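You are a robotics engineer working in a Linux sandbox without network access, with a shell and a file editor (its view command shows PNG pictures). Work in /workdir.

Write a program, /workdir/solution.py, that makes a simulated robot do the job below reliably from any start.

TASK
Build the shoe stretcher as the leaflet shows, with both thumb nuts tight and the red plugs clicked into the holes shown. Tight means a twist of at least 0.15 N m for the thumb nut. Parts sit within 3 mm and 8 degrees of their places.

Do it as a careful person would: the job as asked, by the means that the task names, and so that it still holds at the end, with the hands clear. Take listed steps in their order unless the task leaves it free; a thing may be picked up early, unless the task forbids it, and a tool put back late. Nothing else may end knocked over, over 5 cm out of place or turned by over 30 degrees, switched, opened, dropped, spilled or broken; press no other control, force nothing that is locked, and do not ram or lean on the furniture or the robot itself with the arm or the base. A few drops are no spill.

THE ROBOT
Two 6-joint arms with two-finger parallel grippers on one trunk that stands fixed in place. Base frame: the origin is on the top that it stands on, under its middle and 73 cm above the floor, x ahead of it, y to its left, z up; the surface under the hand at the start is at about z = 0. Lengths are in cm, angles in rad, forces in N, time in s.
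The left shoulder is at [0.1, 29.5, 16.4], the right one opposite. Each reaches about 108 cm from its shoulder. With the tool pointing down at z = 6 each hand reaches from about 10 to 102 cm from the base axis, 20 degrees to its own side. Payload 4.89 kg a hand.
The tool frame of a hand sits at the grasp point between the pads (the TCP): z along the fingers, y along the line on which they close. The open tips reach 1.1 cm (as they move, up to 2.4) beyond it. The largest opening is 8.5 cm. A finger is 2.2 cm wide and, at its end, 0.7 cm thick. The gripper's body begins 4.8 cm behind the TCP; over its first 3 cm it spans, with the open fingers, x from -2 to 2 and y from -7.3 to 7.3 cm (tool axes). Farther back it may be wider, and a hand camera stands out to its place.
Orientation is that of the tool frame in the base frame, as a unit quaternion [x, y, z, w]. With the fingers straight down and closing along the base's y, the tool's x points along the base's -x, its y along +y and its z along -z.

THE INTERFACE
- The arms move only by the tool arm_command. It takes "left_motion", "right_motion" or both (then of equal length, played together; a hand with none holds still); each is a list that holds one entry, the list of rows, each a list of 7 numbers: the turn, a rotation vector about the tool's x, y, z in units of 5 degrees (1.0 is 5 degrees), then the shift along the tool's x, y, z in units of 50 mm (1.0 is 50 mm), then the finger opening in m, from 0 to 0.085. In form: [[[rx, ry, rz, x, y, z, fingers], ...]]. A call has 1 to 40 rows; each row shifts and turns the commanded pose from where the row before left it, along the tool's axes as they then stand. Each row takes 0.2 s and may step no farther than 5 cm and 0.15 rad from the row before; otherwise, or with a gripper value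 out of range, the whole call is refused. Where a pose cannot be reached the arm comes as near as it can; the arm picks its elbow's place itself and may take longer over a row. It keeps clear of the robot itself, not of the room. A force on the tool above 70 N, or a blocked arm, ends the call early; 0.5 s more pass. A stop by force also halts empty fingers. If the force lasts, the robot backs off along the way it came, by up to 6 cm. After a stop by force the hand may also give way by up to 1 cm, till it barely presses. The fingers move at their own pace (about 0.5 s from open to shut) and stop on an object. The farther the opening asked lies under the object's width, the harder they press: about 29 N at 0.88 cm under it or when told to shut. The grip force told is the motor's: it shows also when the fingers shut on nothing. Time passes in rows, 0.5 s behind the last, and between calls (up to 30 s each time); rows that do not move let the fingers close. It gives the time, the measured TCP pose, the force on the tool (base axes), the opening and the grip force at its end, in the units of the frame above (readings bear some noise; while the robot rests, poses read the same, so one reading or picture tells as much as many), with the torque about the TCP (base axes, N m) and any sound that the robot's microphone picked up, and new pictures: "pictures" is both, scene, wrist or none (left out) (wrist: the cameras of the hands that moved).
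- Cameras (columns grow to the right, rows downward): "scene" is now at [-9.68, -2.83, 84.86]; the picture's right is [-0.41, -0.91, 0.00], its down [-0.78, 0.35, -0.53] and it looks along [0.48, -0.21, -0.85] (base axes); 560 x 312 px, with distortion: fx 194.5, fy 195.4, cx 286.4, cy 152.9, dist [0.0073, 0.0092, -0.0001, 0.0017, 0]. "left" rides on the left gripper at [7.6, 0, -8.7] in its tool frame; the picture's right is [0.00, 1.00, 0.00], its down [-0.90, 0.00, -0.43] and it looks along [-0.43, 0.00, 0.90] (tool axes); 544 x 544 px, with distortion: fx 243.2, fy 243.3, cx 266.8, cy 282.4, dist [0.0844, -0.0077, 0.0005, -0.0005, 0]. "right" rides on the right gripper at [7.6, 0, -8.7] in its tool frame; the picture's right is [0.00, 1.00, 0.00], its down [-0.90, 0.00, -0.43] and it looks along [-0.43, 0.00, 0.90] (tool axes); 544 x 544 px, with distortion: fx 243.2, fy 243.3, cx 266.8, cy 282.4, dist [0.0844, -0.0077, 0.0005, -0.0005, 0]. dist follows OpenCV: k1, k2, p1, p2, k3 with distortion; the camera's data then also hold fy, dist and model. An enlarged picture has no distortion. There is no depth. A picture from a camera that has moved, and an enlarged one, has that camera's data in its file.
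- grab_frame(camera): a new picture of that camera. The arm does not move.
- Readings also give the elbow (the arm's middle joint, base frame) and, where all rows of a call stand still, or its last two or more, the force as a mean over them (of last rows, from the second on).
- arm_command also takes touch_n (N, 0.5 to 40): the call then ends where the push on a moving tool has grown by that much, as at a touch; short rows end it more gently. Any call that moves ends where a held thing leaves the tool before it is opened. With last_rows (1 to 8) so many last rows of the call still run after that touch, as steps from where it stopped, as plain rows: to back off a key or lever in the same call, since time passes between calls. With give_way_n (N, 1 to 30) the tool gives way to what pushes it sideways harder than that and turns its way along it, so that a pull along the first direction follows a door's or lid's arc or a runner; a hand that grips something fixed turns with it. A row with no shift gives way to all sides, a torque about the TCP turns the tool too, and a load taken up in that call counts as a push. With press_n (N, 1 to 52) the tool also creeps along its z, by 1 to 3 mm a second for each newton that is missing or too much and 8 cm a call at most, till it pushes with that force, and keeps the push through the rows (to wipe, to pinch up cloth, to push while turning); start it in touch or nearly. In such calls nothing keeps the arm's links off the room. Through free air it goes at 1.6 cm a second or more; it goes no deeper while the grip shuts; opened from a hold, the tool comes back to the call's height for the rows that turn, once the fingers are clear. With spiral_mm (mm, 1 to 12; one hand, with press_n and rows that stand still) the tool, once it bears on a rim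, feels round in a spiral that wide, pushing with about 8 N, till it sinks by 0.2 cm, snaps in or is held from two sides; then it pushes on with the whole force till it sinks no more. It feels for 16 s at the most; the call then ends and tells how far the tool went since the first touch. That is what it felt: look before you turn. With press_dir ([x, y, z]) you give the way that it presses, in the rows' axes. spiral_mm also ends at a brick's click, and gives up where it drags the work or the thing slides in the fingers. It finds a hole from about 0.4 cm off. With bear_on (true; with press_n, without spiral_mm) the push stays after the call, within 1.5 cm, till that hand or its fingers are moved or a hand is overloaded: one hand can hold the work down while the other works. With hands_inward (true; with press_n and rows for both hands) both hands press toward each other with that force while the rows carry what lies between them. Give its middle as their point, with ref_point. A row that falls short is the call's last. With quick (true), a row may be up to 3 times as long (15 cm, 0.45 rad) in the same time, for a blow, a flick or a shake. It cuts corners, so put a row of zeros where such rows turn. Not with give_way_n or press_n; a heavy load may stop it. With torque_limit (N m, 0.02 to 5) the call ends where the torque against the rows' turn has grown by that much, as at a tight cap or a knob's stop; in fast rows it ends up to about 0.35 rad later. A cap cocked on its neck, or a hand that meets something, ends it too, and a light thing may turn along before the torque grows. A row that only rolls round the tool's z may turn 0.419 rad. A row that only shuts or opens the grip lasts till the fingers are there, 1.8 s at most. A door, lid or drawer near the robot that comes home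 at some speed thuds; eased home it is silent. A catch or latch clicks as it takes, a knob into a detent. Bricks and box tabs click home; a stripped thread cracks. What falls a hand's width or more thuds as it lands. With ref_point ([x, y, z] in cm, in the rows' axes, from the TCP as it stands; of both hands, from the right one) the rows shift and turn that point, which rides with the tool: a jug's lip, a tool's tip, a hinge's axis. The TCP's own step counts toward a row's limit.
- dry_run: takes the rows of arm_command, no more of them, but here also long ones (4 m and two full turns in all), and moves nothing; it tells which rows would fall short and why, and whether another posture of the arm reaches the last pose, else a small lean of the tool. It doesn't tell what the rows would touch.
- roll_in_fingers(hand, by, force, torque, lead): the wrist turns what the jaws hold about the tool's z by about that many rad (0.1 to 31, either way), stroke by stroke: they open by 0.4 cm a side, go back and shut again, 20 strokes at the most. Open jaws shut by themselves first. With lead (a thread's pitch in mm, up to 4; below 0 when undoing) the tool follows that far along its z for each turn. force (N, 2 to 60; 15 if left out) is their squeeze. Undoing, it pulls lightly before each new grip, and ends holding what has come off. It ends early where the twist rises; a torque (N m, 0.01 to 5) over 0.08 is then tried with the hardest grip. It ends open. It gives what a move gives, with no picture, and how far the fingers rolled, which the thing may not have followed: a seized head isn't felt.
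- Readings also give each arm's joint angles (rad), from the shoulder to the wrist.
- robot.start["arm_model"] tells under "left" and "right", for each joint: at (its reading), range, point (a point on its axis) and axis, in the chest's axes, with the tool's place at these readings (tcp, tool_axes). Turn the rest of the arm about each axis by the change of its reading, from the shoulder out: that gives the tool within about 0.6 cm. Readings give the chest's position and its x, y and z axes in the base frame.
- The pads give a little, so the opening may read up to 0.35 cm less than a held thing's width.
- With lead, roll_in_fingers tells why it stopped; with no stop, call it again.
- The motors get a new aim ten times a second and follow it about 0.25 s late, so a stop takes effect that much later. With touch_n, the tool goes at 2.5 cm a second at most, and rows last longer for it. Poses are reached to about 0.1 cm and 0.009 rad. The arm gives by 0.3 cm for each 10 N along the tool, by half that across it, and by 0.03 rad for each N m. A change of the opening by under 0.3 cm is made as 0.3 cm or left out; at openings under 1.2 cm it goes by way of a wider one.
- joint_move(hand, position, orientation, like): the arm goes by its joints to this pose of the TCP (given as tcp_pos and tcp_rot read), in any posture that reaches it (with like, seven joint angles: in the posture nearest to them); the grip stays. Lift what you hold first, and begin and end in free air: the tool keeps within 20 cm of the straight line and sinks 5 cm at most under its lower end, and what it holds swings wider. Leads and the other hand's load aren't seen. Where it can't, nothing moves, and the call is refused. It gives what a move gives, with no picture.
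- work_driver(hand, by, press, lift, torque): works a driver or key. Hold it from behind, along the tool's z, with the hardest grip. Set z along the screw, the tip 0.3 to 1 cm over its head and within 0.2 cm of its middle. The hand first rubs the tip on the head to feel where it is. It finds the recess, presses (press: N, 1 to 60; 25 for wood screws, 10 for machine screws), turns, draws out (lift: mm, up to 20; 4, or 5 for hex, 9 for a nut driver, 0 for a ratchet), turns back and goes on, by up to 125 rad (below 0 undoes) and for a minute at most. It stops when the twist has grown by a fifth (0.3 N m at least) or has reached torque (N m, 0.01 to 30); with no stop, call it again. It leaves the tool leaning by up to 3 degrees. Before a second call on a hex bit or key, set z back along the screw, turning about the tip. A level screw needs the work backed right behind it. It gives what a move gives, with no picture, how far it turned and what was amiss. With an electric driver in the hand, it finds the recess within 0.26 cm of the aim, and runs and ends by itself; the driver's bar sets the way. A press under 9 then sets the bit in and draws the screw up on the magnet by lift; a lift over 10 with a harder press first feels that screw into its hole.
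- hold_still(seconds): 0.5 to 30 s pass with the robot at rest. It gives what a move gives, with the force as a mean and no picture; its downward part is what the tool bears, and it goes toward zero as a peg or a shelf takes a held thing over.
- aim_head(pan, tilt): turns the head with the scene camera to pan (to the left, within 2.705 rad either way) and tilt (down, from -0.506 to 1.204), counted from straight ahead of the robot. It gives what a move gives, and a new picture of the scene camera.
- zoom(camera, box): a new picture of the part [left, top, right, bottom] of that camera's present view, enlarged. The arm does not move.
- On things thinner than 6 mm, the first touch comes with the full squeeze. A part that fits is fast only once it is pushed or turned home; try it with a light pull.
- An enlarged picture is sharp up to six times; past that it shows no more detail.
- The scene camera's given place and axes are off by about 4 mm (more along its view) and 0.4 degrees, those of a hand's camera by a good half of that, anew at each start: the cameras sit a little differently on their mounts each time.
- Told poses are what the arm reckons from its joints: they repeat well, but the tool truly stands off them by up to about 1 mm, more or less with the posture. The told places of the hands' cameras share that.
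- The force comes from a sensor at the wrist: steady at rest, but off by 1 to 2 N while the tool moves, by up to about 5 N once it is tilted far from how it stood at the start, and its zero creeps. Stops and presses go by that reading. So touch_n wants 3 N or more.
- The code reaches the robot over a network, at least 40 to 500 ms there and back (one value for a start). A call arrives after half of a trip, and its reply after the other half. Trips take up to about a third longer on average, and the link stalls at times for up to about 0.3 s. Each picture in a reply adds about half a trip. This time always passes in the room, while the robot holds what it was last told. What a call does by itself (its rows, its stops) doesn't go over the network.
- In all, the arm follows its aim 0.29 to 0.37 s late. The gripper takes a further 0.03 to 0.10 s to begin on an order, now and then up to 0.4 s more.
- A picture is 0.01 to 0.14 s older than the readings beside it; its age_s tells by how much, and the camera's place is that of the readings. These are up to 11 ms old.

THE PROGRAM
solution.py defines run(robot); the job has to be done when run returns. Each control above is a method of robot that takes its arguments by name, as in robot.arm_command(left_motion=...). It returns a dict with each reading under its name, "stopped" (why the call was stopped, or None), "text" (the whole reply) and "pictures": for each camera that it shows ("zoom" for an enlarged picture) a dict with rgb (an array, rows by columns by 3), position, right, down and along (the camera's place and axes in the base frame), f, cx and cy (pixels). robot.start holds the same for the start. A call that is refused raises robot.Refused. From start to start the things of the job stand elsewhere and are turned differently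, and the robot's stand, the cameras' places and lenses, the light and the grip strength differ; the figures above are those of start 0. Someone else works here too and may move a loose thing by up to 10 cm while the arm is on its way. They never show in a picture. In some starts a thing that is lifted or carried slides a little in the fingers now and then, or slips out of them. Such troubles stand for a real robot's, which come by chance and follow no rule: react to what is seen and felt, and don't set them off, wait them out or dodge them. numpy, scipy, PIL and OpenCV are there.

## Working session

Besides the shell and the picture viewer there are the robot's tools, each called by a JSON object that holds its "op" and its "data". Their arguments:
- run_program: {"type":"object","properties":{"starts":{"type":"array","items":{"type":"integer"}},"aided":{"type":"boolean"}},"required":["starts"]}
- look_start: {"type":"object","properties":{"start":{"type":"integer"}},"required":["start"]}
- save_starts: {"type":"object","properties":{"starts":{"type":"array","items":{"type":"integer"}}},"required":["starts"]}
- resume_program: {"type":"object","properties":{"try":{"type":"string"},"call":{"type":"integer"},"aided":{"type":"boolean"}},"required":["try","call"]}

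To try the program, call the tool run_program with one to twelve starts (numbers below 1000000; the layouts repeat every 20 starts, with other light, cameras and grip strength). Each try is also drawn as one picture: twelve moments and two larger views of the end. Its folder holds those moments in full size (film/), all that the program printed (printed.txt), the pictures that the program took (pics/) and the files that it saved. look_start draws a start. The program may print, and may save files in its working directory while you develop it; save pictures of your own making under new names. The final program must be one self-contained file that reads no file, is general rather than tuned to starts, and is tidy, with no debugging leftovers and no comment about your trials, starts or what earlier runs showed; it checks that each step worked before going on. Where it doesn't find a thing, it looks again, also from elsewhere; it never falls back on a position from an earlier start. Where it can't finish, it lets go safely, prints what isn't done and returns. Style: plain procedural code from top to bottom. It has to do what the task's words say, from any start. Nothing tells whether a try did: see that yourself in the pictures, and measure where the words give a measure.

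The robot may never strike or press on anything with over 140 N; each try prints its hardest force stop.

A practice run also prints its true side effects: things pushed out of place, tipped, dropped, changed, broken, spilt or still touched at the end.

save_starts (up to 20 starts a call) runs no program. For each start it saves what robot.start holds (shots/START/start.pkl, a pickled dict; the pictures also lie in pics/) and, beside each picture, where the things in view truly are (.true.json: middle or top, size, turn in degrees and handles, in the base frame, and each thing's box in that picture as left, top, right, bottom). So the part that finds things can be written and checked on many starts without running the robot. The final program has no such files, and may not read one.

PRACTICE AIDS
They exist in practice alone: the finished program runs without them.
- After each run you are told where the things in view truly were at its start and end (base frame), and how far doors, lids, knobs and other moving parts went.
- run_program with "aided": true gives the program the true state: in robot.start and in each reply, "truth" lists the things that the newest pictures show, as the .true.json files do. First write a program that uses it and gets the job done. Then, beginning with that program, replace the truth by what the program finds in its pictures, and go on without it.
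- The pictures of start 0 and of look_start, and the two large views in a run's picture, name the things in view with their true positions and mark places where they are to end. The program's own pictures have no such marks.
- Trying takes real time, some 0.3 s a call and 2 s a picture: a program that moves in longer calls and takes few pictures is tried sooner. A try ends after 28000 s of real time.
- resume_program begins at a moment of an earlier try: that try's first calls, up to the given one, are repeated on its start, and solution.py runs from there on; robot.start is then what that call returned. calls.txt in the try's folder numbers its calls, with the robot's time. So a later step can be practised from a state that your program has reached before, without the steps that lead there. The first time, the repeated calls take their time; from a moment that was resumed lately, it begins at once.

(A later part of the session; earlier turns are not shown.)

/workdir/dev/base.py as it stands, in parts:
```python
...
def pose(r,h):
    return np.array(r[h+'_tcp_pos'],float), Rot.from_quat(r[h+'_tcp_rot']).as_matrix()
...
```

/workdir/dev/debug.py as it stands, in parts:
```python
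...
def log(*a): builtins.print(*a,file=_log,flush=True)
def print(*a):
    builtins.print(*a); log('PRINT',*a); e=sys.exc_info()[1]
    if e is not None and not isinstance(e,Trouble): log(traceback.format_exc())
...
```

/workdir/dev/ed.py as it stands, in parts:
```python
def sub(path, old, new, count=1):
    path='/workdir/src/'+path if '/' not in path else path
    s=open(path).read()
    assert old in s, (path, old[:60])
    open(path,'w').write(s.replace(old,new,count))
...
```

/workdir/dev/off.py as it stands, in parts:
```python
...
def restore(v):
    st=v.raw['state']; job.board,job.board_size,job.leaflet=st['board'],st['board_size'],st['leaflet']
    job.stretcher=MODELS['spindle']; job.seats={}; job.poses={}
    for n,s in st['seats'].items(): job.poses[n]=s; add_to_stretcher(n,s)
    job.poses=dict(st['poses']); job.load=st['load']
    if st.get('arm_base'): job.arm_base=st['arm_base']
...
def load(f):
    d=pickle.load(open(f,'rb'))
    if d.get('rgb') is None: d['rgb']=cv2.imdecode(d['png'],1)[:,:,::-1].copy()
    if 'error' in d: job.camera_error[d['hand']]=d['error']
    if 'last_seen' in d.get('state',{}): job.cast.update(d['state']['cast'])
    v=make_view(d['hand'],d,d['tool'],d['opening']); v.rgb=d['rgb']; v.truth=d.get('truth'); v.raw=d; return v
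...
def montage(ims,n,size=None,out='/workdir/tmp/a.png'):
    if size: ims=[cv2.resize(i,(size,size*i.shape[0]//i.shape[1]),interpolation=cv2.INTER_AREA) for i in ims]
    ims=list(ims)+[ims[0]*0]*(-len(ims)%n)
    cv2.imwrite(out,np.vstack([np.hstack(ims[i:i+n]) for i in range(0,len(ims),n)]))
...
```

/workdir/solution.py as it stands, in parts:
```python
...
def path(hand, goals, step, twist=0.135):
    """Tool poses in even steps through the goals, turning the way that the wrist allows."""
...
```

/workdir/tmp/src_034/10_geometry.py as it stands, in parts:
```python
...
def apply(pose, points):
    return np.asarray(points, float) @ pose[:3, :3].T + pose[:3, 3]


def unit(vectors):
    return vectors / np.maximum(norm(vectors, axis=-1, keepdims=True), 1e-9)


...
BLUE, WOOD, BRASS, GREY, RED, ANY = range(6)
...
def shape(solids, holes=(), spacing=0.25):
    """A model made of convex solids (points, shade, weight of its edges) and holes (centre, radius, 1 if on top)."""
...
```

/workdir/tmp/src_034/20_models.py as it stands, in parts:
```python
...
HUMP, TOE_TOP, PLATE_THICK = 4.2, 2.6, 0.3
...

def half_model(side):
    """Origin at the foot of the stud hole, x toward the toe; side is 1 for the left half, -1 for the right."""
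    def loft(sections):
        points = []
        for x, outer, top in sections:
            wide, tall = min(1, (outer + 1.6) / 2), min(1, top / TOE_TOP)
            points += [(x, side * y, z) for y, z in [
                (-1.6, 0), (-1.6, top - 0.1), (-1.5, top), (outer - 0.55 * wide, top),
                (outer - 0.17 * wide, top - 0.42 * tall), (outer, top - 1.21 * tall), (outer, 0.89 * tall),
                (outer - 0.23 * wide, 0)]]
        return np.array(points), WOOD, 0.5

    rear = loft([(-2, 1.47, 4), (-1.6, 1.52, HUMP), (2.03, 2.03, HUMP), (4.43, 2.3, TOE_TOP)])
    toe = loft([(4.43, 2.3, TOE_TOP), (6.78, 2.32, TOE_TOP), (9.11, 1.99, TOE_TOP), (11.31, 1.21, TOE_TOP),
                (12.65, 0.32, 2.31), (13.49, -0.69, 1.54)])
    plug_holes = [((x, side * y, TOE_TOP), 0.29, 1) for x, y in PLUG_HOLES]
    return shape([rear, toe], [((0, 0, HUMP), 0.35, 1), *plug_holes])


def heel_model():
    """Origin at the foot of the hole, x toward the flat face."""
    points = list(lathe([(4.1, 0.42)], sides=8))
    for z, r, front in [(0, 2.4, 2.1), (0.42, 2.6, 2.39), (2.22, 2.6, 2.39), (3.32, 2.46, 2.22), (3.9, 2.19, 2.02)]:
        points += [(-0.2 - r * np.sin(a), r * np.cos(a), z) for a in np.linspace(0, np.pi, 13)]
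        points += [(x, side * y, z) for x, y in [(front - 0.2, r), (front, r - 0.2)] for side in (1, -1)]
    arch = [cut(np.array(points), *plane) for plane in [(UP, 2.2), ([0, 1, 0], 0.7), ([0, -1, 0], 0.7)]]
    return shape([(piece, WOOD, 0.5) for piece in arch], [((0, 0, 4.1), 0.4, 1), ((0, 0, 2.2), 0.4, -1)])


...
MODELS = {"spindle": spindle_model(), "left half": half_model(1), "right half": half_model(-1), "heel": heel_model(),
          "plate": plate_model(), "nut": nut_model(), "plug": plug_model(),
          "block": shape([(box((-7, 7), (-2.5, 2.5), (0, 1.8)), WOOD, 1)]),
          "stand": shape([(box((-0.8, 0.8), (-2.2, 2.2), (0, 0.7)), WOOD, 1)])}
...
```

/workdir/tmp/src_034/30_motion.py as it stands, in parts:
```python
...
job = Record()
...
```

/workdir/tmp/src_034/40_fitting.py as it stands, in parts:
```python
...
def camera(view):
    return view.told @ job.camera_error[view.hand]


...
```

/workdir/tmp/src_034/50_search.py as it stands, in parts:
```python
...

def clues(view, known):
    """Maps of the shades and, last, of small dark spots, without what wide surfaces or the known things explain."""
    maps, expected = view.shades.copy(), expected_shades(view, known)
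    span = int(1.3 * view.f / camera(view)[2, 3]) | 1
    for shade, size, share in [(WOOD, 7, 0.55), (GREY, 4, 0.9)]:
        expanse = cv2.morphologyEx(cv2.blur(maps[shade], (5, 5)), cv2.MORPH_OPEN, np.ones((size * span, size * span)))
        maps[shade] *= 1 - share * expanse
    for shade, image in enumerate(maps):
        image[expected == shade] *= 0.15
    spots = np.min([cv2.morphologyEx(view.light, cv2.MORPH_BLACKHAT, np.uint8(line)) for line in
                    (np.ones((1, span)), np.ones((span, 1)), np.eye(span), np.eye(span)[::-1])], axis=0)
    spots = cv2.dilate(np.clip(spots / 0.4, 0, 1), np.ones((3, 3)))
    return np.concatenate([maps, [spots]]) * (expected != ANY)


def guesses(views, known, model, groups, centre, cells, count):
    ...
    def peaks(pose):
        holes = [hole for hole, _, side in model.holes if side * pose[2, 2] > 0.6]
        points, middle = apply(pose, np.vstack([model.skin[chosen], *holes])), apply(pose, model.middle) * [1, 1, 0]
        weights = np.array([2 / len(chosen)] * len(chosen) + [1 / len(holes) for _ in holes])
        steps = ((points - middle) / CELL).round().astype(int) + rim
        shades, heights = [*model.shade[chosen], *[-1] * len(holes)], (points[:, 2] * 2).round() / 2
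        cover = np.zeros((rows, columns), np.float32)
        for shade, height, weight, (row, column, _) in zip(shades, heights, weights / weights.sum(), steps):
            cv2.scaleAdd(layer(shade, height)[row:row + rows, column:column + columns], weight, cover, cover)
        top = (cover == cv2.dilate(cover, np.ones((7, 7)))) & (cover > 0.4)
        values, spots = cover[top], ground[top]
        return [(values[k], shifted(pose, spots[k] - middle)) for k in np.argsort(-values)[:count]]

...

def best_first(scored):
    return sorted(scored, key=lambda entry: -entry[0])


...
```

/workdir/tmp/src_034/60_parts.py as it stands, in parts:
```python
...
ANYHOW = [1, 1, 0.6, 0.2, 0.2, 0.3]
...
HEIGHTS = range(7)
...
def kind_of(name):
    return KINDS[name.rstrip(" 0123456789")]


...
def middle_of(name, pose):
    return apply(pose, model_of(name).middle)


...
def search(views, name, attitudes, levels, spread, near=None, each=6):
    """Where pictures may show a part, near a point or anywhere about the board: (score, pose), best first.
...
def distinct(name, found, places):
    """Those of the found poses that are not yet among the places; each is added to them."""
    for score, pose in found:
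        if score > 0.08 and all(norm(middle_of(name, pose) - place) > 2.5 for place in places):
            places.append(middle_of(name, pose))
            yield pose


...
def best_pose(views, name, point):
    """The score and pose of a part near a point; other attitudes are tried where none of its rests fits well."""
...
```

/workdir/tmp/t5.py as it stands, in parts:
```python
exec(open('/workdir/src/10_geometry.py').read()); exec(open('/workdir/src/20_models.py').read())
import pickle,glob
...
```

```bash
cd /workdir && f=runs/034_start706/log.txt; n=$(grep -n "FORCED DROP heel" $f | cut -d: -f1); tail -n +$n $f | grep  "best\|^==\|PRINT" | cut -c1-190 | head -14; echo ...; tail -n +$n $f | grep -A22 "== lay_out heel" | grep -v " dry " | cut -c1-220 | head -40; cat > tmp/t1.py <<'E'
exec(open('/workdir/dev/off.py').read())
import re
ims=[load(f'/workdir/runs/034_start710/v{k:03d}.pkl').rgb[:,:,::-1] for k in (55,57,59)]
L=open('/workdir/runs/034_start706/log.txt').read().split('FORCED DROP heel')[1]
m=re.search(r'search v\[(\d+), (\d+)\] heel',L); a,b=int(m[1]),int(m[2])
m=re.search(r'search v\[(\d+), (\d+), (\d+)\] heel',L); print(a,b,m[1])
ims+=[load(f'/workdir/runs/034_start706/v{k:03d}.pkl').rgb[:,:,::-1] for k in (a,b,int(m[1]))]
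montage(ims,3,440)
E
OMP_NUM_THREADS=1 python tmp/t1.py
```

```text
PRINT FORCED DROP heel
PRINT fit_heel: the heel is not in the fingers
== clear_hands [759s]
== fit_heel [759s]
== find heel [759s]
  best100 v[92, 94] heel q 0.36 [6.88 4.17 2.84] yaw -123.7 lean [-45.4 -68.1] FLIP | moved [0. 0. 0.] [0. 0. 0.] | true-fit [ 0.02 -0.01  0.05] yaw -119.0 tilt 97
  best101 v[96, 97, 98] heel q 0.23 [3.43 5.99 3.82] yaw -118.2 lean [-36.2 -69.8] FLIP | moved [ 0. -0. -0.] [-0.  0. -0.] | true-fit [ 3.4  -2.04 -0.83] yaw -119.0 tilt 97
  best102 v[96, 97, 98] heel q 0.20 [4.88 6.56 3.5 ] yaw 6.4 lean [-87.1   0.8] FLIP | moved [ 0. -0.  0.] [ 0. -0. -0.] | true-fit [ 3.92 -1.3  -0.98] yaw -119.0 tilt 97
  best103 v[99, 100, 101] heel q 0.15 [14.42 -0.07  2.67] yaw 89.7 lean [-0.6 84.8] FLIP | moved [0. 0. 0.] [ 0.  0. -0.] | true-fit [-3.67  3.48  0.09] yaw -119.0 tilt 97
  best104 v[99, 100, 101] heel q 0.18 [10.22  2.16  0.21] yaw 0.5 lean [-0.4 56.3] | moved [0. 0. 0.] [ 0. -0. -0.] | true-fit [-3.12  1.03  1.09] yaw -119.0 tilt 97
  best106 v[102, 103] heel q 0.26 [12.18  6.37  6.5 ] yaw -88.4 lean [ -1.  -64.6] FLIP | moved [0. 0. 0.] [0. 0. 0.] | true-fit [-5.33 -3.34 -3.01] yaw -119.0 tilt 97
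  best107 v[105, 106, 107] heel q 0.16 [10.47  4.54  0.15] yaw -90.6 lean [ 0.6 82.9] | moved [0. 0. 0.] [ 0. -0.  0.] | true-fit [-3.8  -1.52  2.2 ] yaw -119.0 tilt 97
  best108 v[105, 106, 107] heel q 0.19 [10.2   3.45  1.17] yaw -2.0 lean [-0.7 68.6] | moved [ 0.  0. -0.] [-0. -0. -0.] | true-fit [-3.33 -0.27  0.49] yaw -119.0 tilt 97
  best109 v[108, 109, 110] heel q 0.18 [8.39 1.47 2.33] yaw 152.2 lean [ 71.  -39.3] FLIP | moved [-0.  0. -0.] [ 0. -0.  0.] | true-fit [-0.85  0.05  0.56] yaw -119.0 tilt 97
...
== lay_out heel False [4554s]
   #991 t2204 R 20  [ 41.02 -17.82  62.96] y-0.0 F[-0.76, 1.0, 1.78] T[-0.18, 0.0, 0.02] w6.05 g0.1 
   choose_hold all_holds left heel at [6.83 3.9  2.79] yaw -119.8 lean [-41.6 -72.5] FLIP 48 goals (2s) -> tool [8.44 2.92 2.81] yaw 60.0 lean [ 0. -0.] FLIP w 4.4 open 6.2 goal tool [ 21.99 -23.93   3.83] yaw 105.0 lean
   choose_hold fitting_holds left heel at [29.88 29.27  3.6 ] yaw -119.8 lean [44.8 78.1] 1 goals (0s) -> None
   choose_hold fitting_holds left heel at [29.83 27.69  3.6 ] yaw -74.8 lean [-23.6  86.9] 1 goals (0s) -> None
   choose_hold fitting_holds left heel at [30.92 26.55  3.6 ] yaw -29.8 lean [-78.1  44.8] 1 goals (0s) -> None
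   choose_hold fitting_holds left heel at [32.49 26.5   3.6 ] yaw 15.2 lean [-86.9 -23.6] 1 goals (0s) -> None
   choose_hold fitting_holds left heel at [33.64 27.58  3.6 ] yaw 60.2 lean [-44.8 -78.1] 1 goals (0s) -> None
   choose_hold fitting_holds left heel at [33.68 29.16  3.6 ] yaw 105.2 lean [ 23.6 -86.9] 1 goals (0s) -> None
   choose_hold fitting_holds left heel at [32.6  30.31  3.6 ] yaw 150.2 lean [ 78.1 -44.8] 1 goals (0s) -> None
   choose_hold fitting_holds left heel at [31.03 30.35  3.6 ] yaw -164.8 lean [86.9 23.6] 1 goals (0s) -> None
   choose_hold fitting_holds left heel at [24.88 29.24  3.6 ] yaw -119.8 lean [44.8 78.1] 1 goals (0s) -> None
   choose_hold fitting_holds left heel at [24.83 27.66  3.6 ] yaw -74.8 lean [-23.6  86.9] 1 goals (0s) -> None
   choose_hold fitting_holds left heel at [25.92 26.51  3.6 ] yaw -29.8 lean [-78.1  44.8] 1 goals (0s) -> None
   choose_hold fitting_holds left heel at [27.49 26.47  3.6 ] yaw 15.2 lean [-86.9 -23.6] 1 goals (0s) -> None
   choose_hold fitting_holds left heel at [28.64 27.55  3.6 ] yaw 60.2 lean [-44.8 -78.1] 1 goals (0s) -> None
   choose_hold fitting_holds left heel at [28.68 29.13  3.6 ] yaw 105.2 lean [ 23.6 -86.9] 1 goals (0s) -> None
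   choose_hold fitting_holds left heel at [27.6  30.27  3.6 ] yaw 150.2 lean [ 78.1 -44.8] 1 goals (0s) -> None
   choose_hold fitting_holds left heel at [26.03 30.32  3.6 ] yaw -164.8 lean [86.9 23.6] 1 goals (0s) -> None
   choose_hold fitting_holds left heel at [29.91 25.27  3.6 ] yaw -119.8 lean [44.8 78.1] 1 goals (0s) -> None
   choose_hold fitting_holds left heel at [29.86 23.69  3.6 ] yaw -74.8 lean [-23.6  86.9] 1 goals (0s) -> None
   choose_hold fitting_holds left heel at [30.94 22.55  3.6 ] yaw -29.8 lean [-78.1  44.8] 1 goals (0s) -> None
   choose_hold fitting_holds left heel at [32.52 22.5   3.6 ] yaw 15.2 lean [-86.9 -23.6] 1 goals (0s) -> None
--
== lay_out heel False [4672s]
   #1035 t2296 R 20  [ 41.19 -17.78  62.95] y0.5 F[-0.99, 0.76, 1.4] T[-0.19, -0.1, 0.01] w6.05 g0.0 
   choose_hold all_holds left heel at [11.43  2.49  4.08] yaw -89.3 lean [-0.  0.] FLIP 48 goals (2s) -> tool [11.43  2.45  4.76] yaw 90.0 lean [-0.  0.] FLIP w 5.2 open 7.0 goal tool [32.01 28.42  5.78] yaw -180.0 lean 
   choose_hold fitting_holds left heel at [31.76 28.22  5.1 ] yaw -89.3 lean [ 0. -0.] FLIP 1 goals (0s) -> None
   choose_hold fitting_holds left heel at [31.91 28.28  5.1 ] yaw -44.3 lean [0. 0.] FLIP 1 goals (0s) -> None
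   choose_hold fitting_holds left heel at [31.96 28.43  5.1 ] yaw 0.7 lean [0. 0.] FLIP 1 goals (0s) -> None
   choose_hold fitting_holds left heel at [31.9  28.57  5.1 ] yaw 45.7 lean [-0.  0.] FLIP 1 goals (0s) -> None
   choose_hold fitting_holds left heel at [31.76 28.63  5.1 ] yaw 90.7 lean [-0.  0.] FLIP 1 goals (0s) -> None
   choose_hold fitting_holds left heel at [31.61 28.57  5.1 ] yaw 135.7 lean [-0. -0.] FLIP 1 goals (0s) -> None
   choose_hold fitting_holds left heel at [31.55 28.42  5.1 ] yaw -179.3 lean [-0. -0.] FLIP 1 goals (0s) -> None
   choose_hold fitting_holds left heel at [31.62 28.28  5.1 ] yaw -134.3 lean [ 0. -0.] FLIP 1 goals (0s) -> None
   choose_hold fitting_holds left heel at [26.76 28.19  5.1 ] yaw -89.3 lean [ 0. -0.] FLIP 1 goals (0s) -> None
   choose_hold fitting_holds left heel at [26.91 28.25  5.1 ] yaw -44.3 lean [0. 0.] FLIP 1 goals (0s) -> None
   choose_hold fitting_holds left heel at [26.96 28.4   5.1 ] yaw 0.7 lean [0. 0.] FLIP 1 goals (0s) -> None
   choose_hold fitting_holds left heel at [26.9  28.54  5.1 ] yaw 45.7 lean [-0.  0.] FLIP 1 goals (0s) -> None
   choose_hold fitting_holds left heel at [26.76 28.6   5.1 ] yaw 90.7 lean [-0.  0.] FLIP 1 goals (0s) -> None
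92 94 96
```

View /workdir/tmp/a.png

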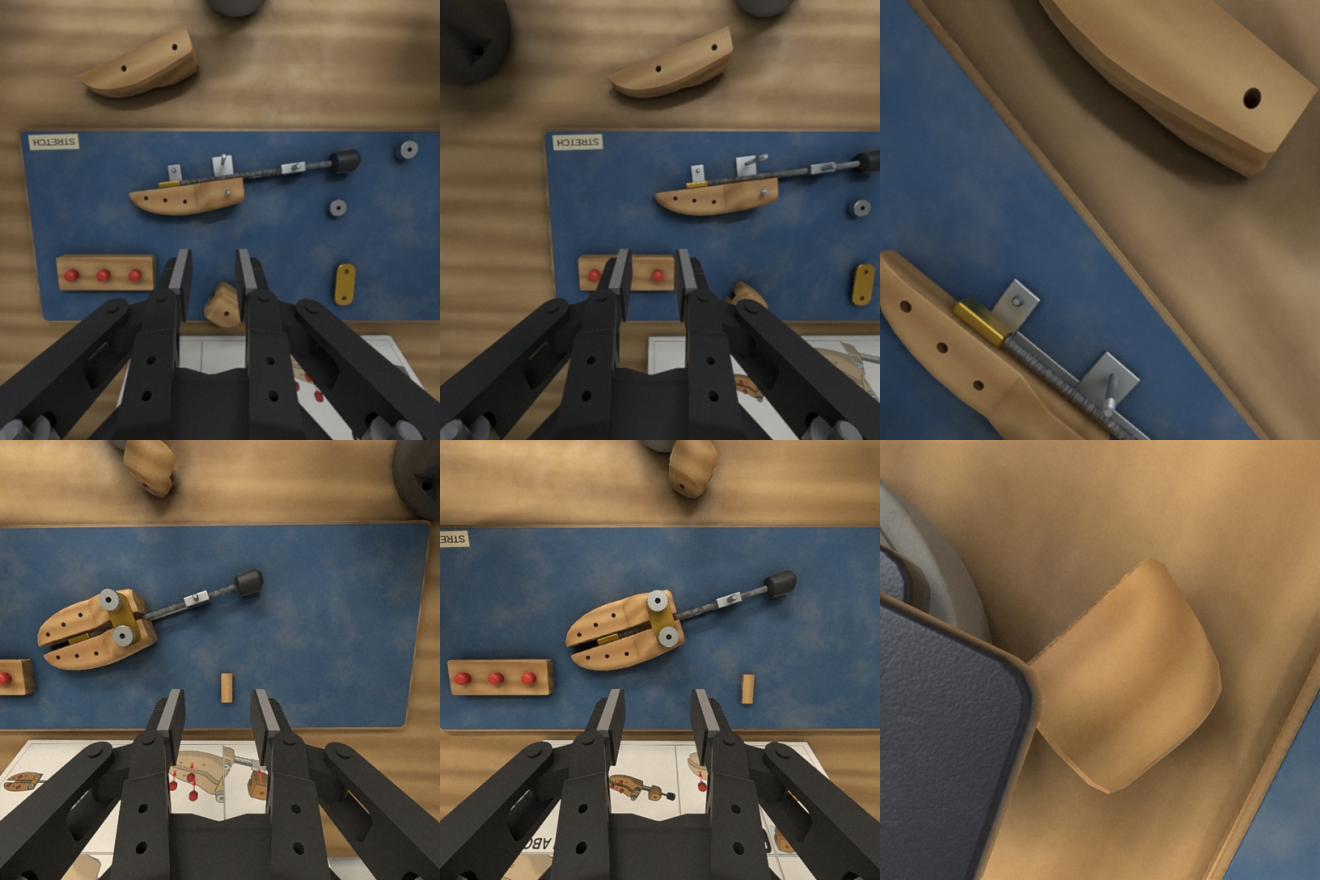

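```bash
cd /workdir && ls runs | cut -d_ -f1 | uniq -c | tr '\n' ' '; echo; python - <<'E'
import glob,re,collections
tot=0; ev=collections.Counter()
for f in sorted(glob.glob('runs/0[012]*/log.txt')):
    T=open(f).read(); L=T.split('\n'); run=f.split('/')[1]
    if 'fit_plug' not in T and 'fit_heel' not in T: continue
    tot+=1
    for i,l in enumerate(L):
        if 'the held thing left' in l and l.startswith('   #') and not any('FORCED DROP' in x for x in L[max(0,i-4):i]):
            who=[x for x in L[i:i+6] if x.startswith('PRINT')]
            name=re.search(r'the (.*?) (is not|slipped|has|fell)',who[0])[1] if who and re.search(r'the (.*?) (is not|slipped|has|fell)',who[0]) else '?'
            ev[name.rstrip(' 123')]+=1
            pos=re.search(r'\[\s*([-\d.]+)\s+([-\d.]+)\s+([-\d.]+)\s*\] y',l)
            nxt=[x for x in L[i:i+80] if x.startswith('  best') and 'q 0.' in x]
            print(run,name,pos and pos.groups(),'->',re.sub(r'v\[.*?\]','',nxt[0])[9:95] if nxt else '', nxt[0].split('|')[-1] if nxt else '')
print(tot,ev)
E
```

```text
      1 002       1 003       1 004       1 005       1 006      12 007      10 008       3 009       1 010       6 011       3 012       4 013      12 014       8 015      12 016       1 017      12 018       1 019      12 020      12 021      12 022       1 024       1 025       1 026       1 028       1 029       1 030       1 031       1 032       1 033      12 034 
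013_start68 heel ('41.01', '-1.9', '11.81') ->  
014_start221 heel ('41.69', '4.68', '12.25') ->  
014_start231 plug 3 ('38.18', '-15.59', '12.34') ->  
015_start221 heel ('27.69', '4.52', '12.28') ->   heel q 0.40 [33.68  5.52  3.34] yaw -78.9 lean [ 82.9 -14.5] FLIP | moved [ 0.  0. -  true-fit [0.07 0.05 0.26] yaw -11.0 tilt 97
015_start224 nut 1 ('36.19', '26.42', '12.26') ->   nut q 0.57 [34.95 22.91  0.53] yaw -0.3 lean [1.2 5.4] | moved [ 0.  0. -0.] [-0.  0  true-fit [ 0.09 -0.    0.47] yaw 24.0 tilt 180
015_start224 nut 1 ('33.01', '15.39', '5.45') ->   nut q 0.54 [32.94 15.41  0.9 ] yaw 1.7 lean [0.3 5.3] | moved [0. 0. 0.] [ 0.  0. -0  true-fit [-0.01 -0.01  0.1 ] yaw 139.0 tilt 0
015_start224 plug 1 ('36.84', '-9.97', '12.2') ->   plug q 0.86 [ 38.69 -10.44   1.66] yaw 1.1 lean [-4.5  5.1] | moved [0. 0. 0.] [-0.   true-fit [-0.01 -0.07  0.24] yaw -130.0 tilt 180
015_start229 nut 1 ('35.54', '-2.17', '12.3') ->   nut q 0.56 [36.92  2.43  0.95] yaw 0.8 lean [1.2 3. ] | moved [0. 0. 0.] [-0. -0. -0  true-fit [ 0.14 -0.02  0.05] yaw 79.0 tilt 0
015_start229 heel ('37.8', '-49.46', '27.72') ->   heel q 0.38 [ 50.32 -28.96   2.96] yaw 53.6 lean [ 0.3 82.8] FLIP | moved [ 0. -0.    true-fit [-22.46   9.98   0.2 ] yaw 123.0 tilt 180
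015_start230 heel ('35.27', '44.05', '25.66') ->   heel q 0.30 [27.58 42.37  2.75] yaw 178.6 lean [-12.7 -76.7] | moved [0. 0. 0.] [-0.  true-fit [ 0.75 -0.3  -0.28] yaw 171.0 tilt 180
015_start237 heel ('36.88', '48.57', '26.59') ->   heel q 0.41 [52.81 30.19  2.85] yaw 18.7 lean [ 0.7 77.4] FLIP | moved [ 0. -0.  0.]  true-fit [-10.66  86.41 -73.5 ] yaw 175.0 tilt 0
016_start301 left half ('27.76', '33.91', '12.34') ->   left half q 0.85 [26.18 37.7   2.33] yaw -93.2 lean [ -4.9 -88.8] | moved [ 0.  0. -  true-fit [ 0.02 -0.13  0.21] yaw -93.0 tilt 90
016_start301 nut 2 ('42.93', '32.73', '9.8') ->   nut q 0.65 [42.97 32.93  0.76] yaw -70.7 lean [ 7.4 -3.2] | moved [-0.  0.  0.] [-0.  true-fit [-0.03 -0.14  0.25] yaw 158.0 tilt 0
016_start303 nut 2 ('32.34', '13.05', '12.3') ->   nut q 0.56 [32.07 13.3   0.86] yaw -57.4 lean [10.   8.5] | moved [-0.  0. -0.] [-0.  true-fit [ 0.23 -0.08  0.16] yaw -67.0 tilt 0
016_start303 plug 3 ('38.24', '-13.41', '12.29') ->   plug q 0.88 [ 38.11 -13.37   2.13] yaw 5.6 lean [-4.5 -6.3] | moved [0. 0. 0.] [ 0.   true-fit [ 0.11  0.05 -0.22] yaw -38.0 tilt 0
016_start304 nut 1 ('30.94', '-17.17', '7.85') ->   heel q 0.50 [33.73  0.39  5.19] yaw 21.4 lean [-0.7  2. ] FLIP | moved [ 0.  0. -0.]  true-fit [-0.07  0.01 -0.05] yaw 21.0 tilt 180
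016_start307 left half ('29.73', '21.82', '11.56') ->   left half q 0.54 [28.84 26.02  1.01] yaw -88.7 lean [-0.4 -3.2] | moved [0. 0. 0.] [  true-fit [ 0.1  -0.04 -0.07] yaw -88.0 tilt 0
016_start307 heel ('41.48', '-5.75', '12.34') ->   heel q 0.71 [34.05 -1.74  5.21] yaw -28.0 lean [-0.8 -0.7] FLIP | moved [-0.  0.  0.  true-fit [ 0.11  0.08 -0.06] yaw -28.0 tilt 180
016_start307 heel ('31.4', '15.19', '12.37') ->   heel q 0.61 [32.61 21.79  3.96] yaw -167.4 lean [-81.1 -18.2] FLIP | moved [0. 0. 0.  true-fit [ 0.05  0.05 -0.12] yaw -167.0 tilt 97
016_start307 heel ('33.31', '19.71', '12.25') ->   heel q 0.62 [31.84 24.66  1.11] yaw -169.8 lean [ 0.9 -1.6] | moved [-0.  0.  0.] [-  true-fit [ 0.12  0.04 -0.06] yaw -170.0 tilt 0
016_start307 plug 3 ('31.93', '-18.38', '12.29') ->   plug q 0.78 [ 36.92 -19.52   1.99] yaw -16.1 lean [79.4 29.4] FLIP | moved [ 0.  0.   true-fit [ 0.15  0.14 -0.07] yaw -159.0 tilt 90
016_start307 plug 3 ('36.46', '-18.09', '9.76') ->   plug q 0.87 [ 35.32 -15.5    1.7 ] yaw -66.2 lean [46.7 14.2] | moved [-0.  0. -0.]   true-fit [ 0.23  0.14 -0.03] yaw -126.0 tilt 53
016_start307 plug 3 ('32.7', '-17.9', '6.62') ->   plug q 0.86 [ 32.37 -18.06   1.97] yaw -130.8 lean [ 28.9 -81.4] FLIP | moved [-0.    true-fit [ 0.14  0.09 -0.05] yaw -70.0 tilt 90
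016_start308 right half ('22.45', '-20.2', '8.5') ->   right half q 0.52 [ 22.14 -15.76   1.12] yaw -86.6 lean [ 0.4 -0.8] | moved [0. 0. 0  true-fit [ 0.2  -0.01 -0.08] yaw -87.0 tilt 0
016_start309 ? ('41.3', '8.69', '6.01') ->   plate q 0.65 [40.92  8.88  1.6 ] yaw 50.5 lean [-16.1   3.9] | moved [-0.  0.  0.] [  true-fit [-0.03  0.08 -0.05] yaw -129.0 tilt 11
018_start416 plate ('42.5', '6.98', '5.21') ->   plate q 0.68 [42.43  6.91  1.66] yaw 90.5 lean [-1.1 -0.6] | moved [-0. -0.  0.] [ 0  moved [-0. -0.  0.] [ 0.  0. -0.]
018_start420 right half ('26.72', '-11.26', '12.34') ->   right half q 0.48 [ 28.31 -13.41   1.27] yaw -144.7 lean [ 0.2 -0.5] | moved [ 0.  0  moved [ 0.  0. -0.] [-0.  0.  0.]
020_start504 plug 1 ('37.44', '-13.', '12.23') ->   plug q 0.89 [ 38.08 -16.82   2.13] yaw -2.9 lean [ 1.9 -1.4] | moved [0. 0. 0.] [-0.  moved [0. 0. 0.] [-0.  0. -0.]
020_start507 plate ('42.5', '2.03', '12.33') ->   plate q 0.69 [42.61  2.52  1.58] yaw 84.6 lean [-1.  -0.9] | moved [0. 0. 0.] [-0.    moved [0. 0. 0.] [-0.  0. -0.]
020_start507 plug 1 ('40.56', '-29.35', '12.36') ->   plug q 0.82 [ 40.47 -29.42   2.88] yaw 0.7 lean [-0.1 -3.1] | moved [ 0.  0. -0.] [   moved [ 0.  0. -0.] [ 0. -0.  0.]
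021_start601 nut 2 ('37.9', '21.07', '12.19') ->   nut q 0.57 [37.73 20.83  0.96] yaw -59.3 lean [-7.9  3.5] | moved [0. 0. 0.] [-0.  0  true-fit [-0.07  0.08  0.05] yaw -21.0 tilt 0
021_start601 plug 1 ('39.22', '-21.69', '12.33') ->   plug q 0.77 [ 39.16 -21.68   2.86] yaw 3.1 lean [ 4.  -2.2] | moved [0. 0. 0.] [-0.   true-fit [-0.06 -0.   -0.06] yaw -76.0 tilt 0
021_start603 spindle ('20.39', '-2.33', '11.2') ->   spindle q 0.49 [16.62  0.53  1.03] yaw 133.2 lean [ 0.4 -2. ] | moved [0. 0. 0.] [ 0  true-fit [ 0.1  -0.13 -0.16] yaw 133.0 tilt 2
021_start603 right half ('27.85', '-20.14', '12.28') ->   right half q 0.46 [ 31.5  -20.5    1.23] yaw 177.4 lean [-0.3 -0.3] | moved [ 0. -0.  true-fit [-0.11 -0.01 -0.2 ] yaw 178.0 tilt 0
021_start604 left half ('26.62', '15.99', '12.32') ->   left half q 0.53 [29.56 14.03  1.21] yaw 137.0 lean [ 0.2 -1.5] | moved [0. 0. 0.] [  true-fit [-0.    0.04 -0.11] yaw 137.0 tilt 0
021_start604 plug 1 ('40.35', '-33.99', '12.3') ->   plug q 0.76 [ 40.37 -33.98   2.93] yaw -2.8 lean [ 3.2 -3.1] | moved [-0.  0.  0.] [  true-fit [ 0.14 -0.01 -0.13] yaw -76.0 tilt 0
021_start605 nut 1 ('30.86', '10.65', '12.35') ->   nut q 0.56 [28.65  7.87  0.84] yaw -125.6 lean [4.1 8.5] | moved [-0.  0.  0.] [0. 0  true-fit [0.15 0.08 0.17] yaw 72.0 tilt 0
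021_start609 left half ('29.', '27.37', '10.31') ->   left half q 0.62 [28.54 31.85  0.94] yaw -88.1 lean [ 0.  -1.4] | moved [0. 0. 0.] [  true-fit [-0.03 -0.06  0.05] yaw -88.0 tilt 0
021_start609 nut 1 ('44.99', '23.45', '12.24') ->   nut q 0.64 [45.29 23.26  0.85] yaw 127.0 lean [ -8.  -11.9] | moved [-0. -0.  0.] [-  true-fit [-0.14  0.04  0.17] yaw 110.0 tilt 0
021_start610 right half ('19.57', '-8.29', '12.31') ->   right half q 0.61 [19.5  -3.58  0.97] yaw -78.3 lean [-0.1 -0.1] | moved [-0.  0.  0  true-fit [-0.01 -0.07  0.02] yaw -78.0 tilt 0
021_start610 plate ('33.15', '-6.15', '12.25') ->   plate q 0.78 [33.45  3.69  0.99] yaw 91.2 lean [-2.4 -0.6] | moved [ 0. -0. -0.] [ 0  true-fit [-0.05  0.    0.06] yaw -88.0 tilt 0
021_start610 nut 2 ('31.69', '27.91', '12.26') ->   nut q 0.58 [37.26 22.53  1.93] yaw -164.5 lean [ 42.2 -74.9] | moved [ 0. -0.  0.] [  true-fit [0.04 0.11 0.12] yaw -59.0 tilt 90
021_start610 nut 2 ('37.41', '20.94', '12.32') ->   nut q 0.60 [37.66 29.23  0.81] yaw 122.2 lean [-0.6  1.4] | moved [-0.  0.  0.] [ 0.  true-fit [0.02 0.06 0.19] yaw 6.0 tilt 0
022_start602 spindle ('25.91', '-7.85', '12.37') ->   spindle q 0.64 [25.94 -3.31  1.01] yaw 87.8 lean [-0.   0.4] | moved [-0.  0.  0.] [  true-fit [0.11 0.01 0.04] yaw 88.0 tilt 0
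022_start602 plate ('29.59', '-0.92', '12.22') ->   plate q 0.75 [26.77  1.26  3.97] yaw 151.1 lean [4.9 2.5] | moved [ 0.  0. -0.] [ 0.  true-fit [ 0.02  0.05 -0.11] yaw 151.0 tilt 5
022_start602 plate ('26.8', '1.33', '12.28') ->   plate q 0.58 [25.21  1.51  2.63] yaw 138.7 lean [ 14.1 -30.5] | moved [-0.  0.  0.]   true-fit [ 0.07 -0.07  0.15] yaw 138.0 tilt 35
022_start602 heel ('35.28', '-20.09', '12.32') ->   heel q 0.68 [ 35.3  -22.75   0.99] yaw -4.8 lean [ 0.4 -1.1] | moved [ 0. -0.  0.] [  true-fit [0.14 0.05 0.06] yaw -5.0 tilt 0
022_start602 heel ('33.59', '13.86', '12.33') ->   heel q 0.67 [35.39 14.92  5.2 ] yaw -153.0 lean [-0.5 -0.1] FLIP | moved [0. 0. 0.]   true-fit [ 0.13  0.01 -0.04] yaw -153.0 tilt 180
022_start602 heel ('33.84', '9.17', '13.94') ->   heel q 0.55 [28.97 10.15  3.62] yaw -153.0 lean [ 54.7 -65.8] FLIP | moved [0. 0. 0.  true-fit [ 0.05 -0.06 -0.07] yaw -140.0 tilt 96
022_start610 nut 2 ('36.1', '27.54', '6.68') ->   nut q 0.62 [39.26 30.05  0.56] yaw -61.5 lean [10.4  3.3] | moved [-0.  0. -0.] [ 0.  true-fit [ 0.   -0.02  0.46] yaw 45.0 tilt 180
022_start611 nut 2 ('26.9', '-3.93', '12.11') ->   nut q 0.42 [29.44 -8.42  4.43] yaw -13.6 lean [-1.4 59.5] | moved [-0.  0. -0.] [ 0.  true-fit [ 0.06  0.01 -0.09] yaw 67.0 tilt 142
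022_start618 right half ('25.72', '-12.98', '12.17') ->   right half q 0.53 [ 29.37 -11.04   1.48] yaw -140.6 lean [ 0.2 -1.3] | moved [-0. -0  true-fit [-0.2  -0.01 -0.36] yaw -140.0 tilt 0
022_start618 nut 2 ('22.52', '23.98', '11.18') ->   nut q 0.56 [22.31 24.11  0.9 ] yaw -55.7 lean [5.6 7.5] | moved [-0. -0. -0.] [-0. -  true-fit [0.1  0.06 0.11] yaw 172.0 tilt 0
022_start618 nut 2 ('27.02', '-14.14', '11.39') ->   nut q 0.58 [ 25.68 -14.93   0.51] yaw -60.6 lean [6.9 4.4] | moved [0. 0. 0.] [-0.    true-fit [0.06 0.01 0.5 ] yaw 150.0 tilt 180
73 Counter({'nut': 15, 'heel': 12, 'plug': 10, 'right half': 5, 'plate': 5, 'left half': 4, 'spindle': 2, '?': 1})
```

```bash
cd /workdir && cat > tmp/cases.py <<'E'
import glob,re,pickle
cases=[]
for f in sorted(glob.glob('/workdir/runs/021*/log.txt')+glob.glob('/workdir/runs/022*/log.txt')+glob.glob('/workdir/runs/034*/log.txt')):
    L=open(f).read().split('\n'); d=f[:-8]; seen=set()
    for i,l in enumerate(L):
        m=re.match(r'== find (left half|right half|heel) ',l)
        if not m: continue
        for x in L[i:i+60]:
            k=re.match(r'  search v\[(\d+), (\d+)\] '+m[1],x)
            if k:
                raw=pickle.load(open(f'{d}/v{int(k[2]):03d}.pkl','rb'))
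                T={'left half':'left wooden toe half','right half':'right wooden toe half','heel':'wooden heel block'}[m[1]]
                t=[t for t in raw['truth'] or [] if t['name']==T]
                if t:
                    key=(m[1],tuple(round(c) for c in t[0]['centre']))
                    if key not in seen and t[0]['centre'][2]>0:
                        seen.add(key); cases.append((d,int(k[1]),int(k[2]),m[1],t[0]['centre'],t[0]['tilt']))
                break
pickle.dump(cases,open('/workdir/tmp/cases.pkl','wb')); print(len(cases))
E
python tmp/cases.py; cat > tmp/t2.py <<'E'
exec(open('/workdir/dev/off.py').read())
variant=sys.argv[1]
if variant!='old': exec(open(f'/workdir/tmp/var_{variant}.py').read())
cases=pickle.load(open('/workdir/tmp/cases.pkl','rb')); out=[]
for d,a,b,name,centre,tilt in cases:
    vs=[load(f'{d}/v{k:03d}.pkl') for k in (a,b)]; restore(vs[1]); job.poses.pop(name,None)
    off=(np.abs(apply(inv(job.board),[centre])[0,:2])-job.board_size).max()
    if len(sys.argv)>2 and off<-1.5: continue
    t=time.time(); found=search(vs,name,[np.eye(4),*kind_of(name).rests],HEIGHTS,ANYHOW)
    poses=list(islice(distinct(name,found,[]),8))
    rank=next((k for k,p in enumerate(poses) if norm((middle_of(name,p)-centre)[:2])<2.5),'-')
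    sc=next((s for s,p in found if norm((middle_of(name,p)-centre)[:2])<2.5),0)
    false=next((s for s,p in found if norm((middle_of(name,p)-centre)[:2])>=4),0)
    out.append(rank)
    if rank!=0 or off>-1.5: print(d[-12:],a,name,centre,tilt,f'off {off:.1f} rank {rank} score {sc:.2f} false {false:.2f} {time.time()-t:.0f}s',flush=True)
print(variant,out.count(0),'of',len(out))
E
OMP_NUM_THREADS=1 timeout 570 python tmp/t2.py old off
```

```text
73
021_start604 89 right half [18.9, -17.9, 1.8] 176 off 1.3 rank 1 score 0.23 false 0.00 5s
021_start610 48 right half [20.8, -9.2, 3.1] 0 off -0.6 rank 0 score 0.62 false 0.00 5s
021_start610 59 right half [20.3, -9.3, 3.1] 0 off -0.1 rank 0 score 0.61 false 0.24 5s
022_start602 161 heel [16.3, -6.5, 3.1] 180 off -1.2 rank 0 score 0.60 false 0.00 4s
022_start610 48 right half [21.7, -8.8, 3.1] 0 off -1.5 rank 0 score 0.64 false 0.00 5s
022_start611 149 heel [47.6, 6.0, 3.1] 0 off -0.8 rank - score 0.00 false 0.17 3s
022_start615 34 right half [17.6, -12.9, 2.9] 8 off 2.6 rank - score 0.00 false 0.14 5s
034_start706 92 heel [8.7, 3.2, 2.6] 97 off 6.0 rank 0 score 0.20 false 0.18 4s
034_start706 261 heel [11.5, 2.8, 2.1] 180 off 3.2 rank 0 score 0.31 false 0.00 4s
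034_start706 273 heel [10.1, 2.0, 2.1] 180 off 4.6 rank 0 score 0.35 false 0.00 3s
034_start706 317 heel [44.4, 18.8, 3.2] 36 off 1.3 rank - score 0.00 false 0.17 4s
034_start708 122 heel [8.9, 2.8, 2.1] 0 off 11.3 rank 0 score 0.20 false 0.18 4s
034_start710 55 right half [13.2, -12.7, 1.4] 171 off 7.0 rank 4 score 0.15 false 0.33 4s
034_start711 85 heel [11.2, 5.2, 2.1] 0 off 8.5 rank 0 score 0.48 false 0.29 4s
old 9 of 14
```

```bash
cd /workdir && python - <<'E'
s=open('src/50_search.py').read()
a=s.index('def clues'); b=s.index('def best_first')
v=s[a:b]
v=v.replace('''    return np.concatenate([maps, [spots]]) * (expected != ANY)''','''    contrast = norm(np.concatenate(np.gradient(view.soft, axis=(0, 1)), axis=2), axis=2)
    edges = cv2.dilate(np.clip(contrast / EC, 0, 1), np.ones((3, 3))) * (expected < 0)
    return np.concatenate([maps, [edges, spots]]) * (expected != ANY)''')
v=v.replace('''        points, middle = apply(pose, np.vstack([model.skin[chosen], *holes])), apply(pose, model.middle) * [1, 1, 0]
        weights = np.array([2 / len(chosen)] * len(chosen) + [1 / len(holes) for _ in holes])
''','''        outline = model.point[(model.n1 @ pose[2, :3] > 0.01) != (model.n2 @ pose[2, :3] > 0.01)]
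        outline = outline[::len(outline) // 30 + 1]
        points, middle = apply(pose, np.vstack([model.skin[chosen], outline, *holes])), apply(pose, model.middle) * [1, 1, 0]
        weights = np.array([2 / len(chosen)] * len(chosen) + [EW / len(outline)] * len(outline) + [1 / len(holes) for _ in holes])
''').replace("[*model.shade[chosen], *[-1] * len(holes)]","[*model.shade[chosen], *[-2] * len(outline), *[-1] * len(holes)]")
open('tmp/var_edge.py','w').write("EC,EW=float(os.environ.get('EC',0.3)),float(os.environ.get('EW',1.5))\n"+v)
m=open('src/20_models.py').read()
a=m.index('def half_model'); b=m.index('def heel_model')
h=m[a:b].replace("[((0, 0, HUMP), 0.35, 1), *plug_holes]","[((0, 0, HUMP), 0.35, 1), ((0, 0, 0), 0.35, -1), ((7, -side * 0.1, 0), 0.35, -1), *plug_holes]")
open('tmp/var_holes.py','w').write(h+"MODELS['left half'],MODELS['right half']=half_model(1),half_model(-1)\n")
E
export OMP_NUM_THREADS=1; (python tmp/t2.py edge off > tmp/o1.txt 2>&1 &) ; python tmp/t2.py holes off > tmp/o2.txt 2>&1; sleep 25; cat tmp/o1.txt; grep half tmp/o2.txt
```

```text
021_start604 89 right half [18.9, -17.9, 1.8] 176 off 1.3 rank 0 score 0.60 false 0.20 5s
021_start610 48 right half [20.8, -9.2, 3.1] 0 off -0.6 rank 0 score 0.65 false 0.28 5s
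021_start610 59 right half [20.3, -9.3, 3.1] 0 off -0.1 rank 0 score 0.64 false 0.32 5s
022_start602 161 heel [16.3, -6.5, 3.1] 180 off -1.2 rank 0 score 0.63 false 0.00 4s
022_start610 48 right half [21.7, -8.8, 3.1] 0 off -1.5 rank 0 score 0.65 false 0.00 5s
022_start611 149 heel [47.6, 6.0, 3.1] 0 off -0.8 rank 0 score 0.24 false 0.23 3s
022_start615 34 right half [17.6, -12.9, 2.9] 8 off 2.6 rank - score 0.00 false 0.13 5s
034_start706 92 heel [8.7, 3.2, 2.6] 97 off 6.0 rank 0 score 0.54 false 0.10 4s
034_start706 261 heel [11.5, 2.8, 2.1] 180 off 3.2 rank 0 score 0.36 false 0.00 4s
034_start706 273 heel [10.1, 2.0, 2.1] 180 off 4.6 rank 0 score 0.38 false 0.00 4s
034_start706 317 heel [44.4, 18.8, 3.2] 36 off 1.3 rank - score 0.00 false 0.24 4s
034_start708 122 heel [8.9, 2.8, 2.1] 0 off 11.3 rank 0 score 0.21 false 0.19 4s
034_start710 55 right half [13.2, -12.7, 1.4] 171 off 7.0 rank 1 score 0.31 false 0.21 5s
034_start711 85 heel [11.2, 5.2, 2.1] 0 off 8.5 rank 0 score 0.50 false 0.00 4s
edge 11 of 14
021_start604 89 right half [18.9, -17.9, 1.8] 176 off 1.3 rank 0 score 0.61 false 0.25 4s
021_start610 48 right half [20.8, -9.2, 3.1] 0 off -0.6 rank 0 score 0.61 false 0.21 5s
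021_start610 59 right half [20.3, -9.3, 3.1] 0 off -0.1 rank 0 score 0.60 false 0.24 5s
022_start610 48 right half [21.7, -8.8, 3.1] 0 off -1.5 rank 0 score 0.64 false 0.24 5s
022_start615 34 right half [17.6, -12.9, 2.9] 8 off 2.6 rank - score 0.00 false 0.15 4s
034_start710 55 right half [13.2, -12.7, 1.4] 171 off 7.0 rank 0 score 0.44 false 0.31 4s
```

```bash
cd /workdir && cat tmp/var_holes.py tmp/var_edge.py > tmp/var_both.py && cat > tmp/t3.py <<'E'
exec(open('/workdir/dev/off.py').read())
import re
variant=sys.argv[1]
if variant!='old': exec(open(f'/workdir/tmp/var_{variant}.py').read())
T={'left half':'left wooden toe half','right half':'right wooden toe half','heel':'wooden heel block'}
res=[]
for run,lo,hi in [('034_start710',55,112),('034_start706',92,125),('034_start706',258,345),('034_start708',120,135),('034_start711',84,95),('021_start604',88,100),('022_start615',33,50)]:
    d='/workdir/runs/'+run; done=set()
    for l in open(d+'/log.txt'):
        m=re.match(r'  search v\[(\d+), (\d+), (\d+)\] (left half|right half|heel)',l)
        if not m or m[1] in done or not lo<=int(m[1])<=hi: continue
        done.add(m[1]); name=m[4]
        vs=[load(f'{d}/v{int(k):03d}.pkl') for k in m.groups()[:3]]; restore(vs[2]); job.poses.pop(name,None)
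        A,b=0,0
        for v in vs:
            c=camera(v); r=unit(c[:3,:3]@np.r_[(np.array(v.light.shape[::-1])/2-v.centre)/v.f,1]); P=np.eye(3)-np.outer(r,r); A=A+P; b=b+P@c[:3,3]
        point=np.linalg.solve(A,b)
        t=[t for t in vs[2].raw['truth'] or [] if t['name']==T[name]]
        s,p=best_pose(vs,name,point)
        err=norm(middle_of(name,p)-t[0]['centre']) if t and p is not None else 99
        aim=norm((point-t[0]['centre'])[:2]) if t else 99
        print(f'{run[-3:]}/{m[1]} aim {aim:.0f} s {s:.2f} e {err:.1f}',flush=True)
E
export OMP_NUM_THREADS=1; (python tmp/t3.py both > tmp/o1.txt 2>&1 &) ; timeout 3000 python tmp/t3.py holes > tmp/o2.txt 2>&1; sleep 60; paste tmp/o2.txt tmp/o1.txt
```

```text
Still running in the background as job /tmp/bash_jobs.1000/b9ed9aa126dc (pid 12119).
```

```bash
cd /workdir; pgrep -fa t3.py; paste tmp/o2.txt tmp/o1.txt
```

```text
710/59 aim 7 s 0.27 e 8.0	710/59 aim 7 s 0.25 e 9.1
710/62 aim 3 s 0.47 e 0.3	710/62 aim 3 s 0.46 e 0.3
710/68 aim 6 s 0.22 e 4.3	710/68 aim 6 s 0.27 e 5.8
710/71 aim 7 s 0.18 e 3.1	710/71 aim 7 s 0.20 e 8.4
710/78 aim 49 s 0.33 e 47.1	710/78 aim 49 s 0.25 e 47.3
710/81 aim 46 s 0.31 e 45.2	710/81 aim 46 s 0.26 e 47.7
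710/87 aim 2 s 0.52 e 0.2	710/87 aim 2 s 0.52 e 0.2
710/90 aim 6 s 0.31 e 5.3	710/90 aim 6 s 0.20 e 5.2
710/97 aim 37 s 0.27 e 38.7	710/97 aim 37 s 0.23 e 38.9
710/100 aim 38 s 0.26 e 39.4	710/100 aim 38 s 0.25 e 39.9
710/107 aim 38 s 0.27 e 38.7	710/107 aim 38 s 0.26 e 38.7
710/110 aim 38 s 0.24 e 38.8	710/110 aim 38 s 0.23 e 38.6
706/96 aim 1 s 0.18 e 5.0	706/96 aim 1 s 0.30 e 0.1
706/99 aim 3 s 0.15 e 2.6	706/99 aim 3 s 0.16 e 4.2
706/105 aim 6 s 0.16 e 2.9	706/105 aim 6 s 0.51 e 0.0
706/108 aim 5 s 0.42 e 0.2	706/108 aim 5 s 0.15 e 3.4
706/115 aim 43 s 0.24 e 43.1	706/115 aim 43 s 0.22 e 43.8
706/118 aim 42 s 0.26 e 43.2	706/118 aim 42 s 0.22 e 43.7
706/124 aim 6 s 0.18 e 6.3	706/124 aim 6 s 0.18 e 5.0
706/265 aim 1 s 0.49 e 0.1	706/265 aim 1 s 0.49 e 0.1
706/277 aim 1 s 0.60 e 0.1	706/277 aim 1 s 0.58 e 0.1
706/289 aim 0 s 0.66 e 0.1	706/289 aim 0 s 0.65 e 0.1
706/300 aim 0 s 0.63 e 0.1	706/300 aim 0 s 0.61 e 0.1
706/311 aim 1 s 0.74 e 0.1	706/311 aim 1 s 0.71 e 0.1
706/321 aim 34 s 0.17 e 34.8	706/321 aim 34 s 0.17 e 35.5
706/324 aim 34 s 0.25 e 34.3	706/324 aim 34 s 0.24 e 35.4
706/330 aim 37 s 0.17 e 38.4	706/330 aim 37 s 0.17 e 38.3
706/333 aim 38 s 0.16 e 37.9	706/333 aim 38 s 0.18 e 39.3
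706/340 aim 7 s 0.27 e 7.2	706/340 aim 7 s 0.25 e 7.2
706/343 aim 1 s 0.27 e 0.7	706/343 aim 1 s 0.21 e 0.4
708/126 aim 1 s 0.39 e 0.1	708/126 aim 1 s 0.36 e 0.1
708/129 aim 3 s 0.42 e 0.1	708/129 aim 3 s 0.42 e 0.1
708/134 aim 9 s 0.14 e 8.3	708/134 aim 9 s 0.13 e 7.9
711/89 aim 1 s 0.63 e 0.1	711/89 aim 1 s 0.60 e 0.1
604/93 aim 1 s 0.57 e 0.2	604/93 aim 1 s 0.55 e 0.2
615/46 aim 1 s 0.69 e 0.1	615/46 aim 1 s 0.69 e 0.1
```

```bash
cd /workdir && python - <<'E'
import sys; sys.path.insert(0,'dev')
from ed import *
sub('20_models.py','''    return shape([rear, toe], [((0, 0, HUMP), 0.35, 1), *plug_holes])''','''    sole_holes = [((0, 0, 0), 0.35, -1), ((7, -side * 0.1, 0), 0.35, -1)]
    return shape([rear, toe], [((0, 0, HUMP), 0.35, 1), *plug_holes, *sole_holes])''')
E
./mk.sh && OMP_NUM_THREADS=1 python -c "import solution; print('imports')" && awk 'length>120' solution.py | wc -l; grep -n "open(\|pickle\|truth\|DBG\|imwrite" solution.py; rm -rf tmp/src_035; cp -r src tmp/src_035; md5sum solution.py
```

```text
1880 solution.py
imports
0
8b4ddfe7b8afa5a59e084fd1ecfb3bb6  solution.py
```

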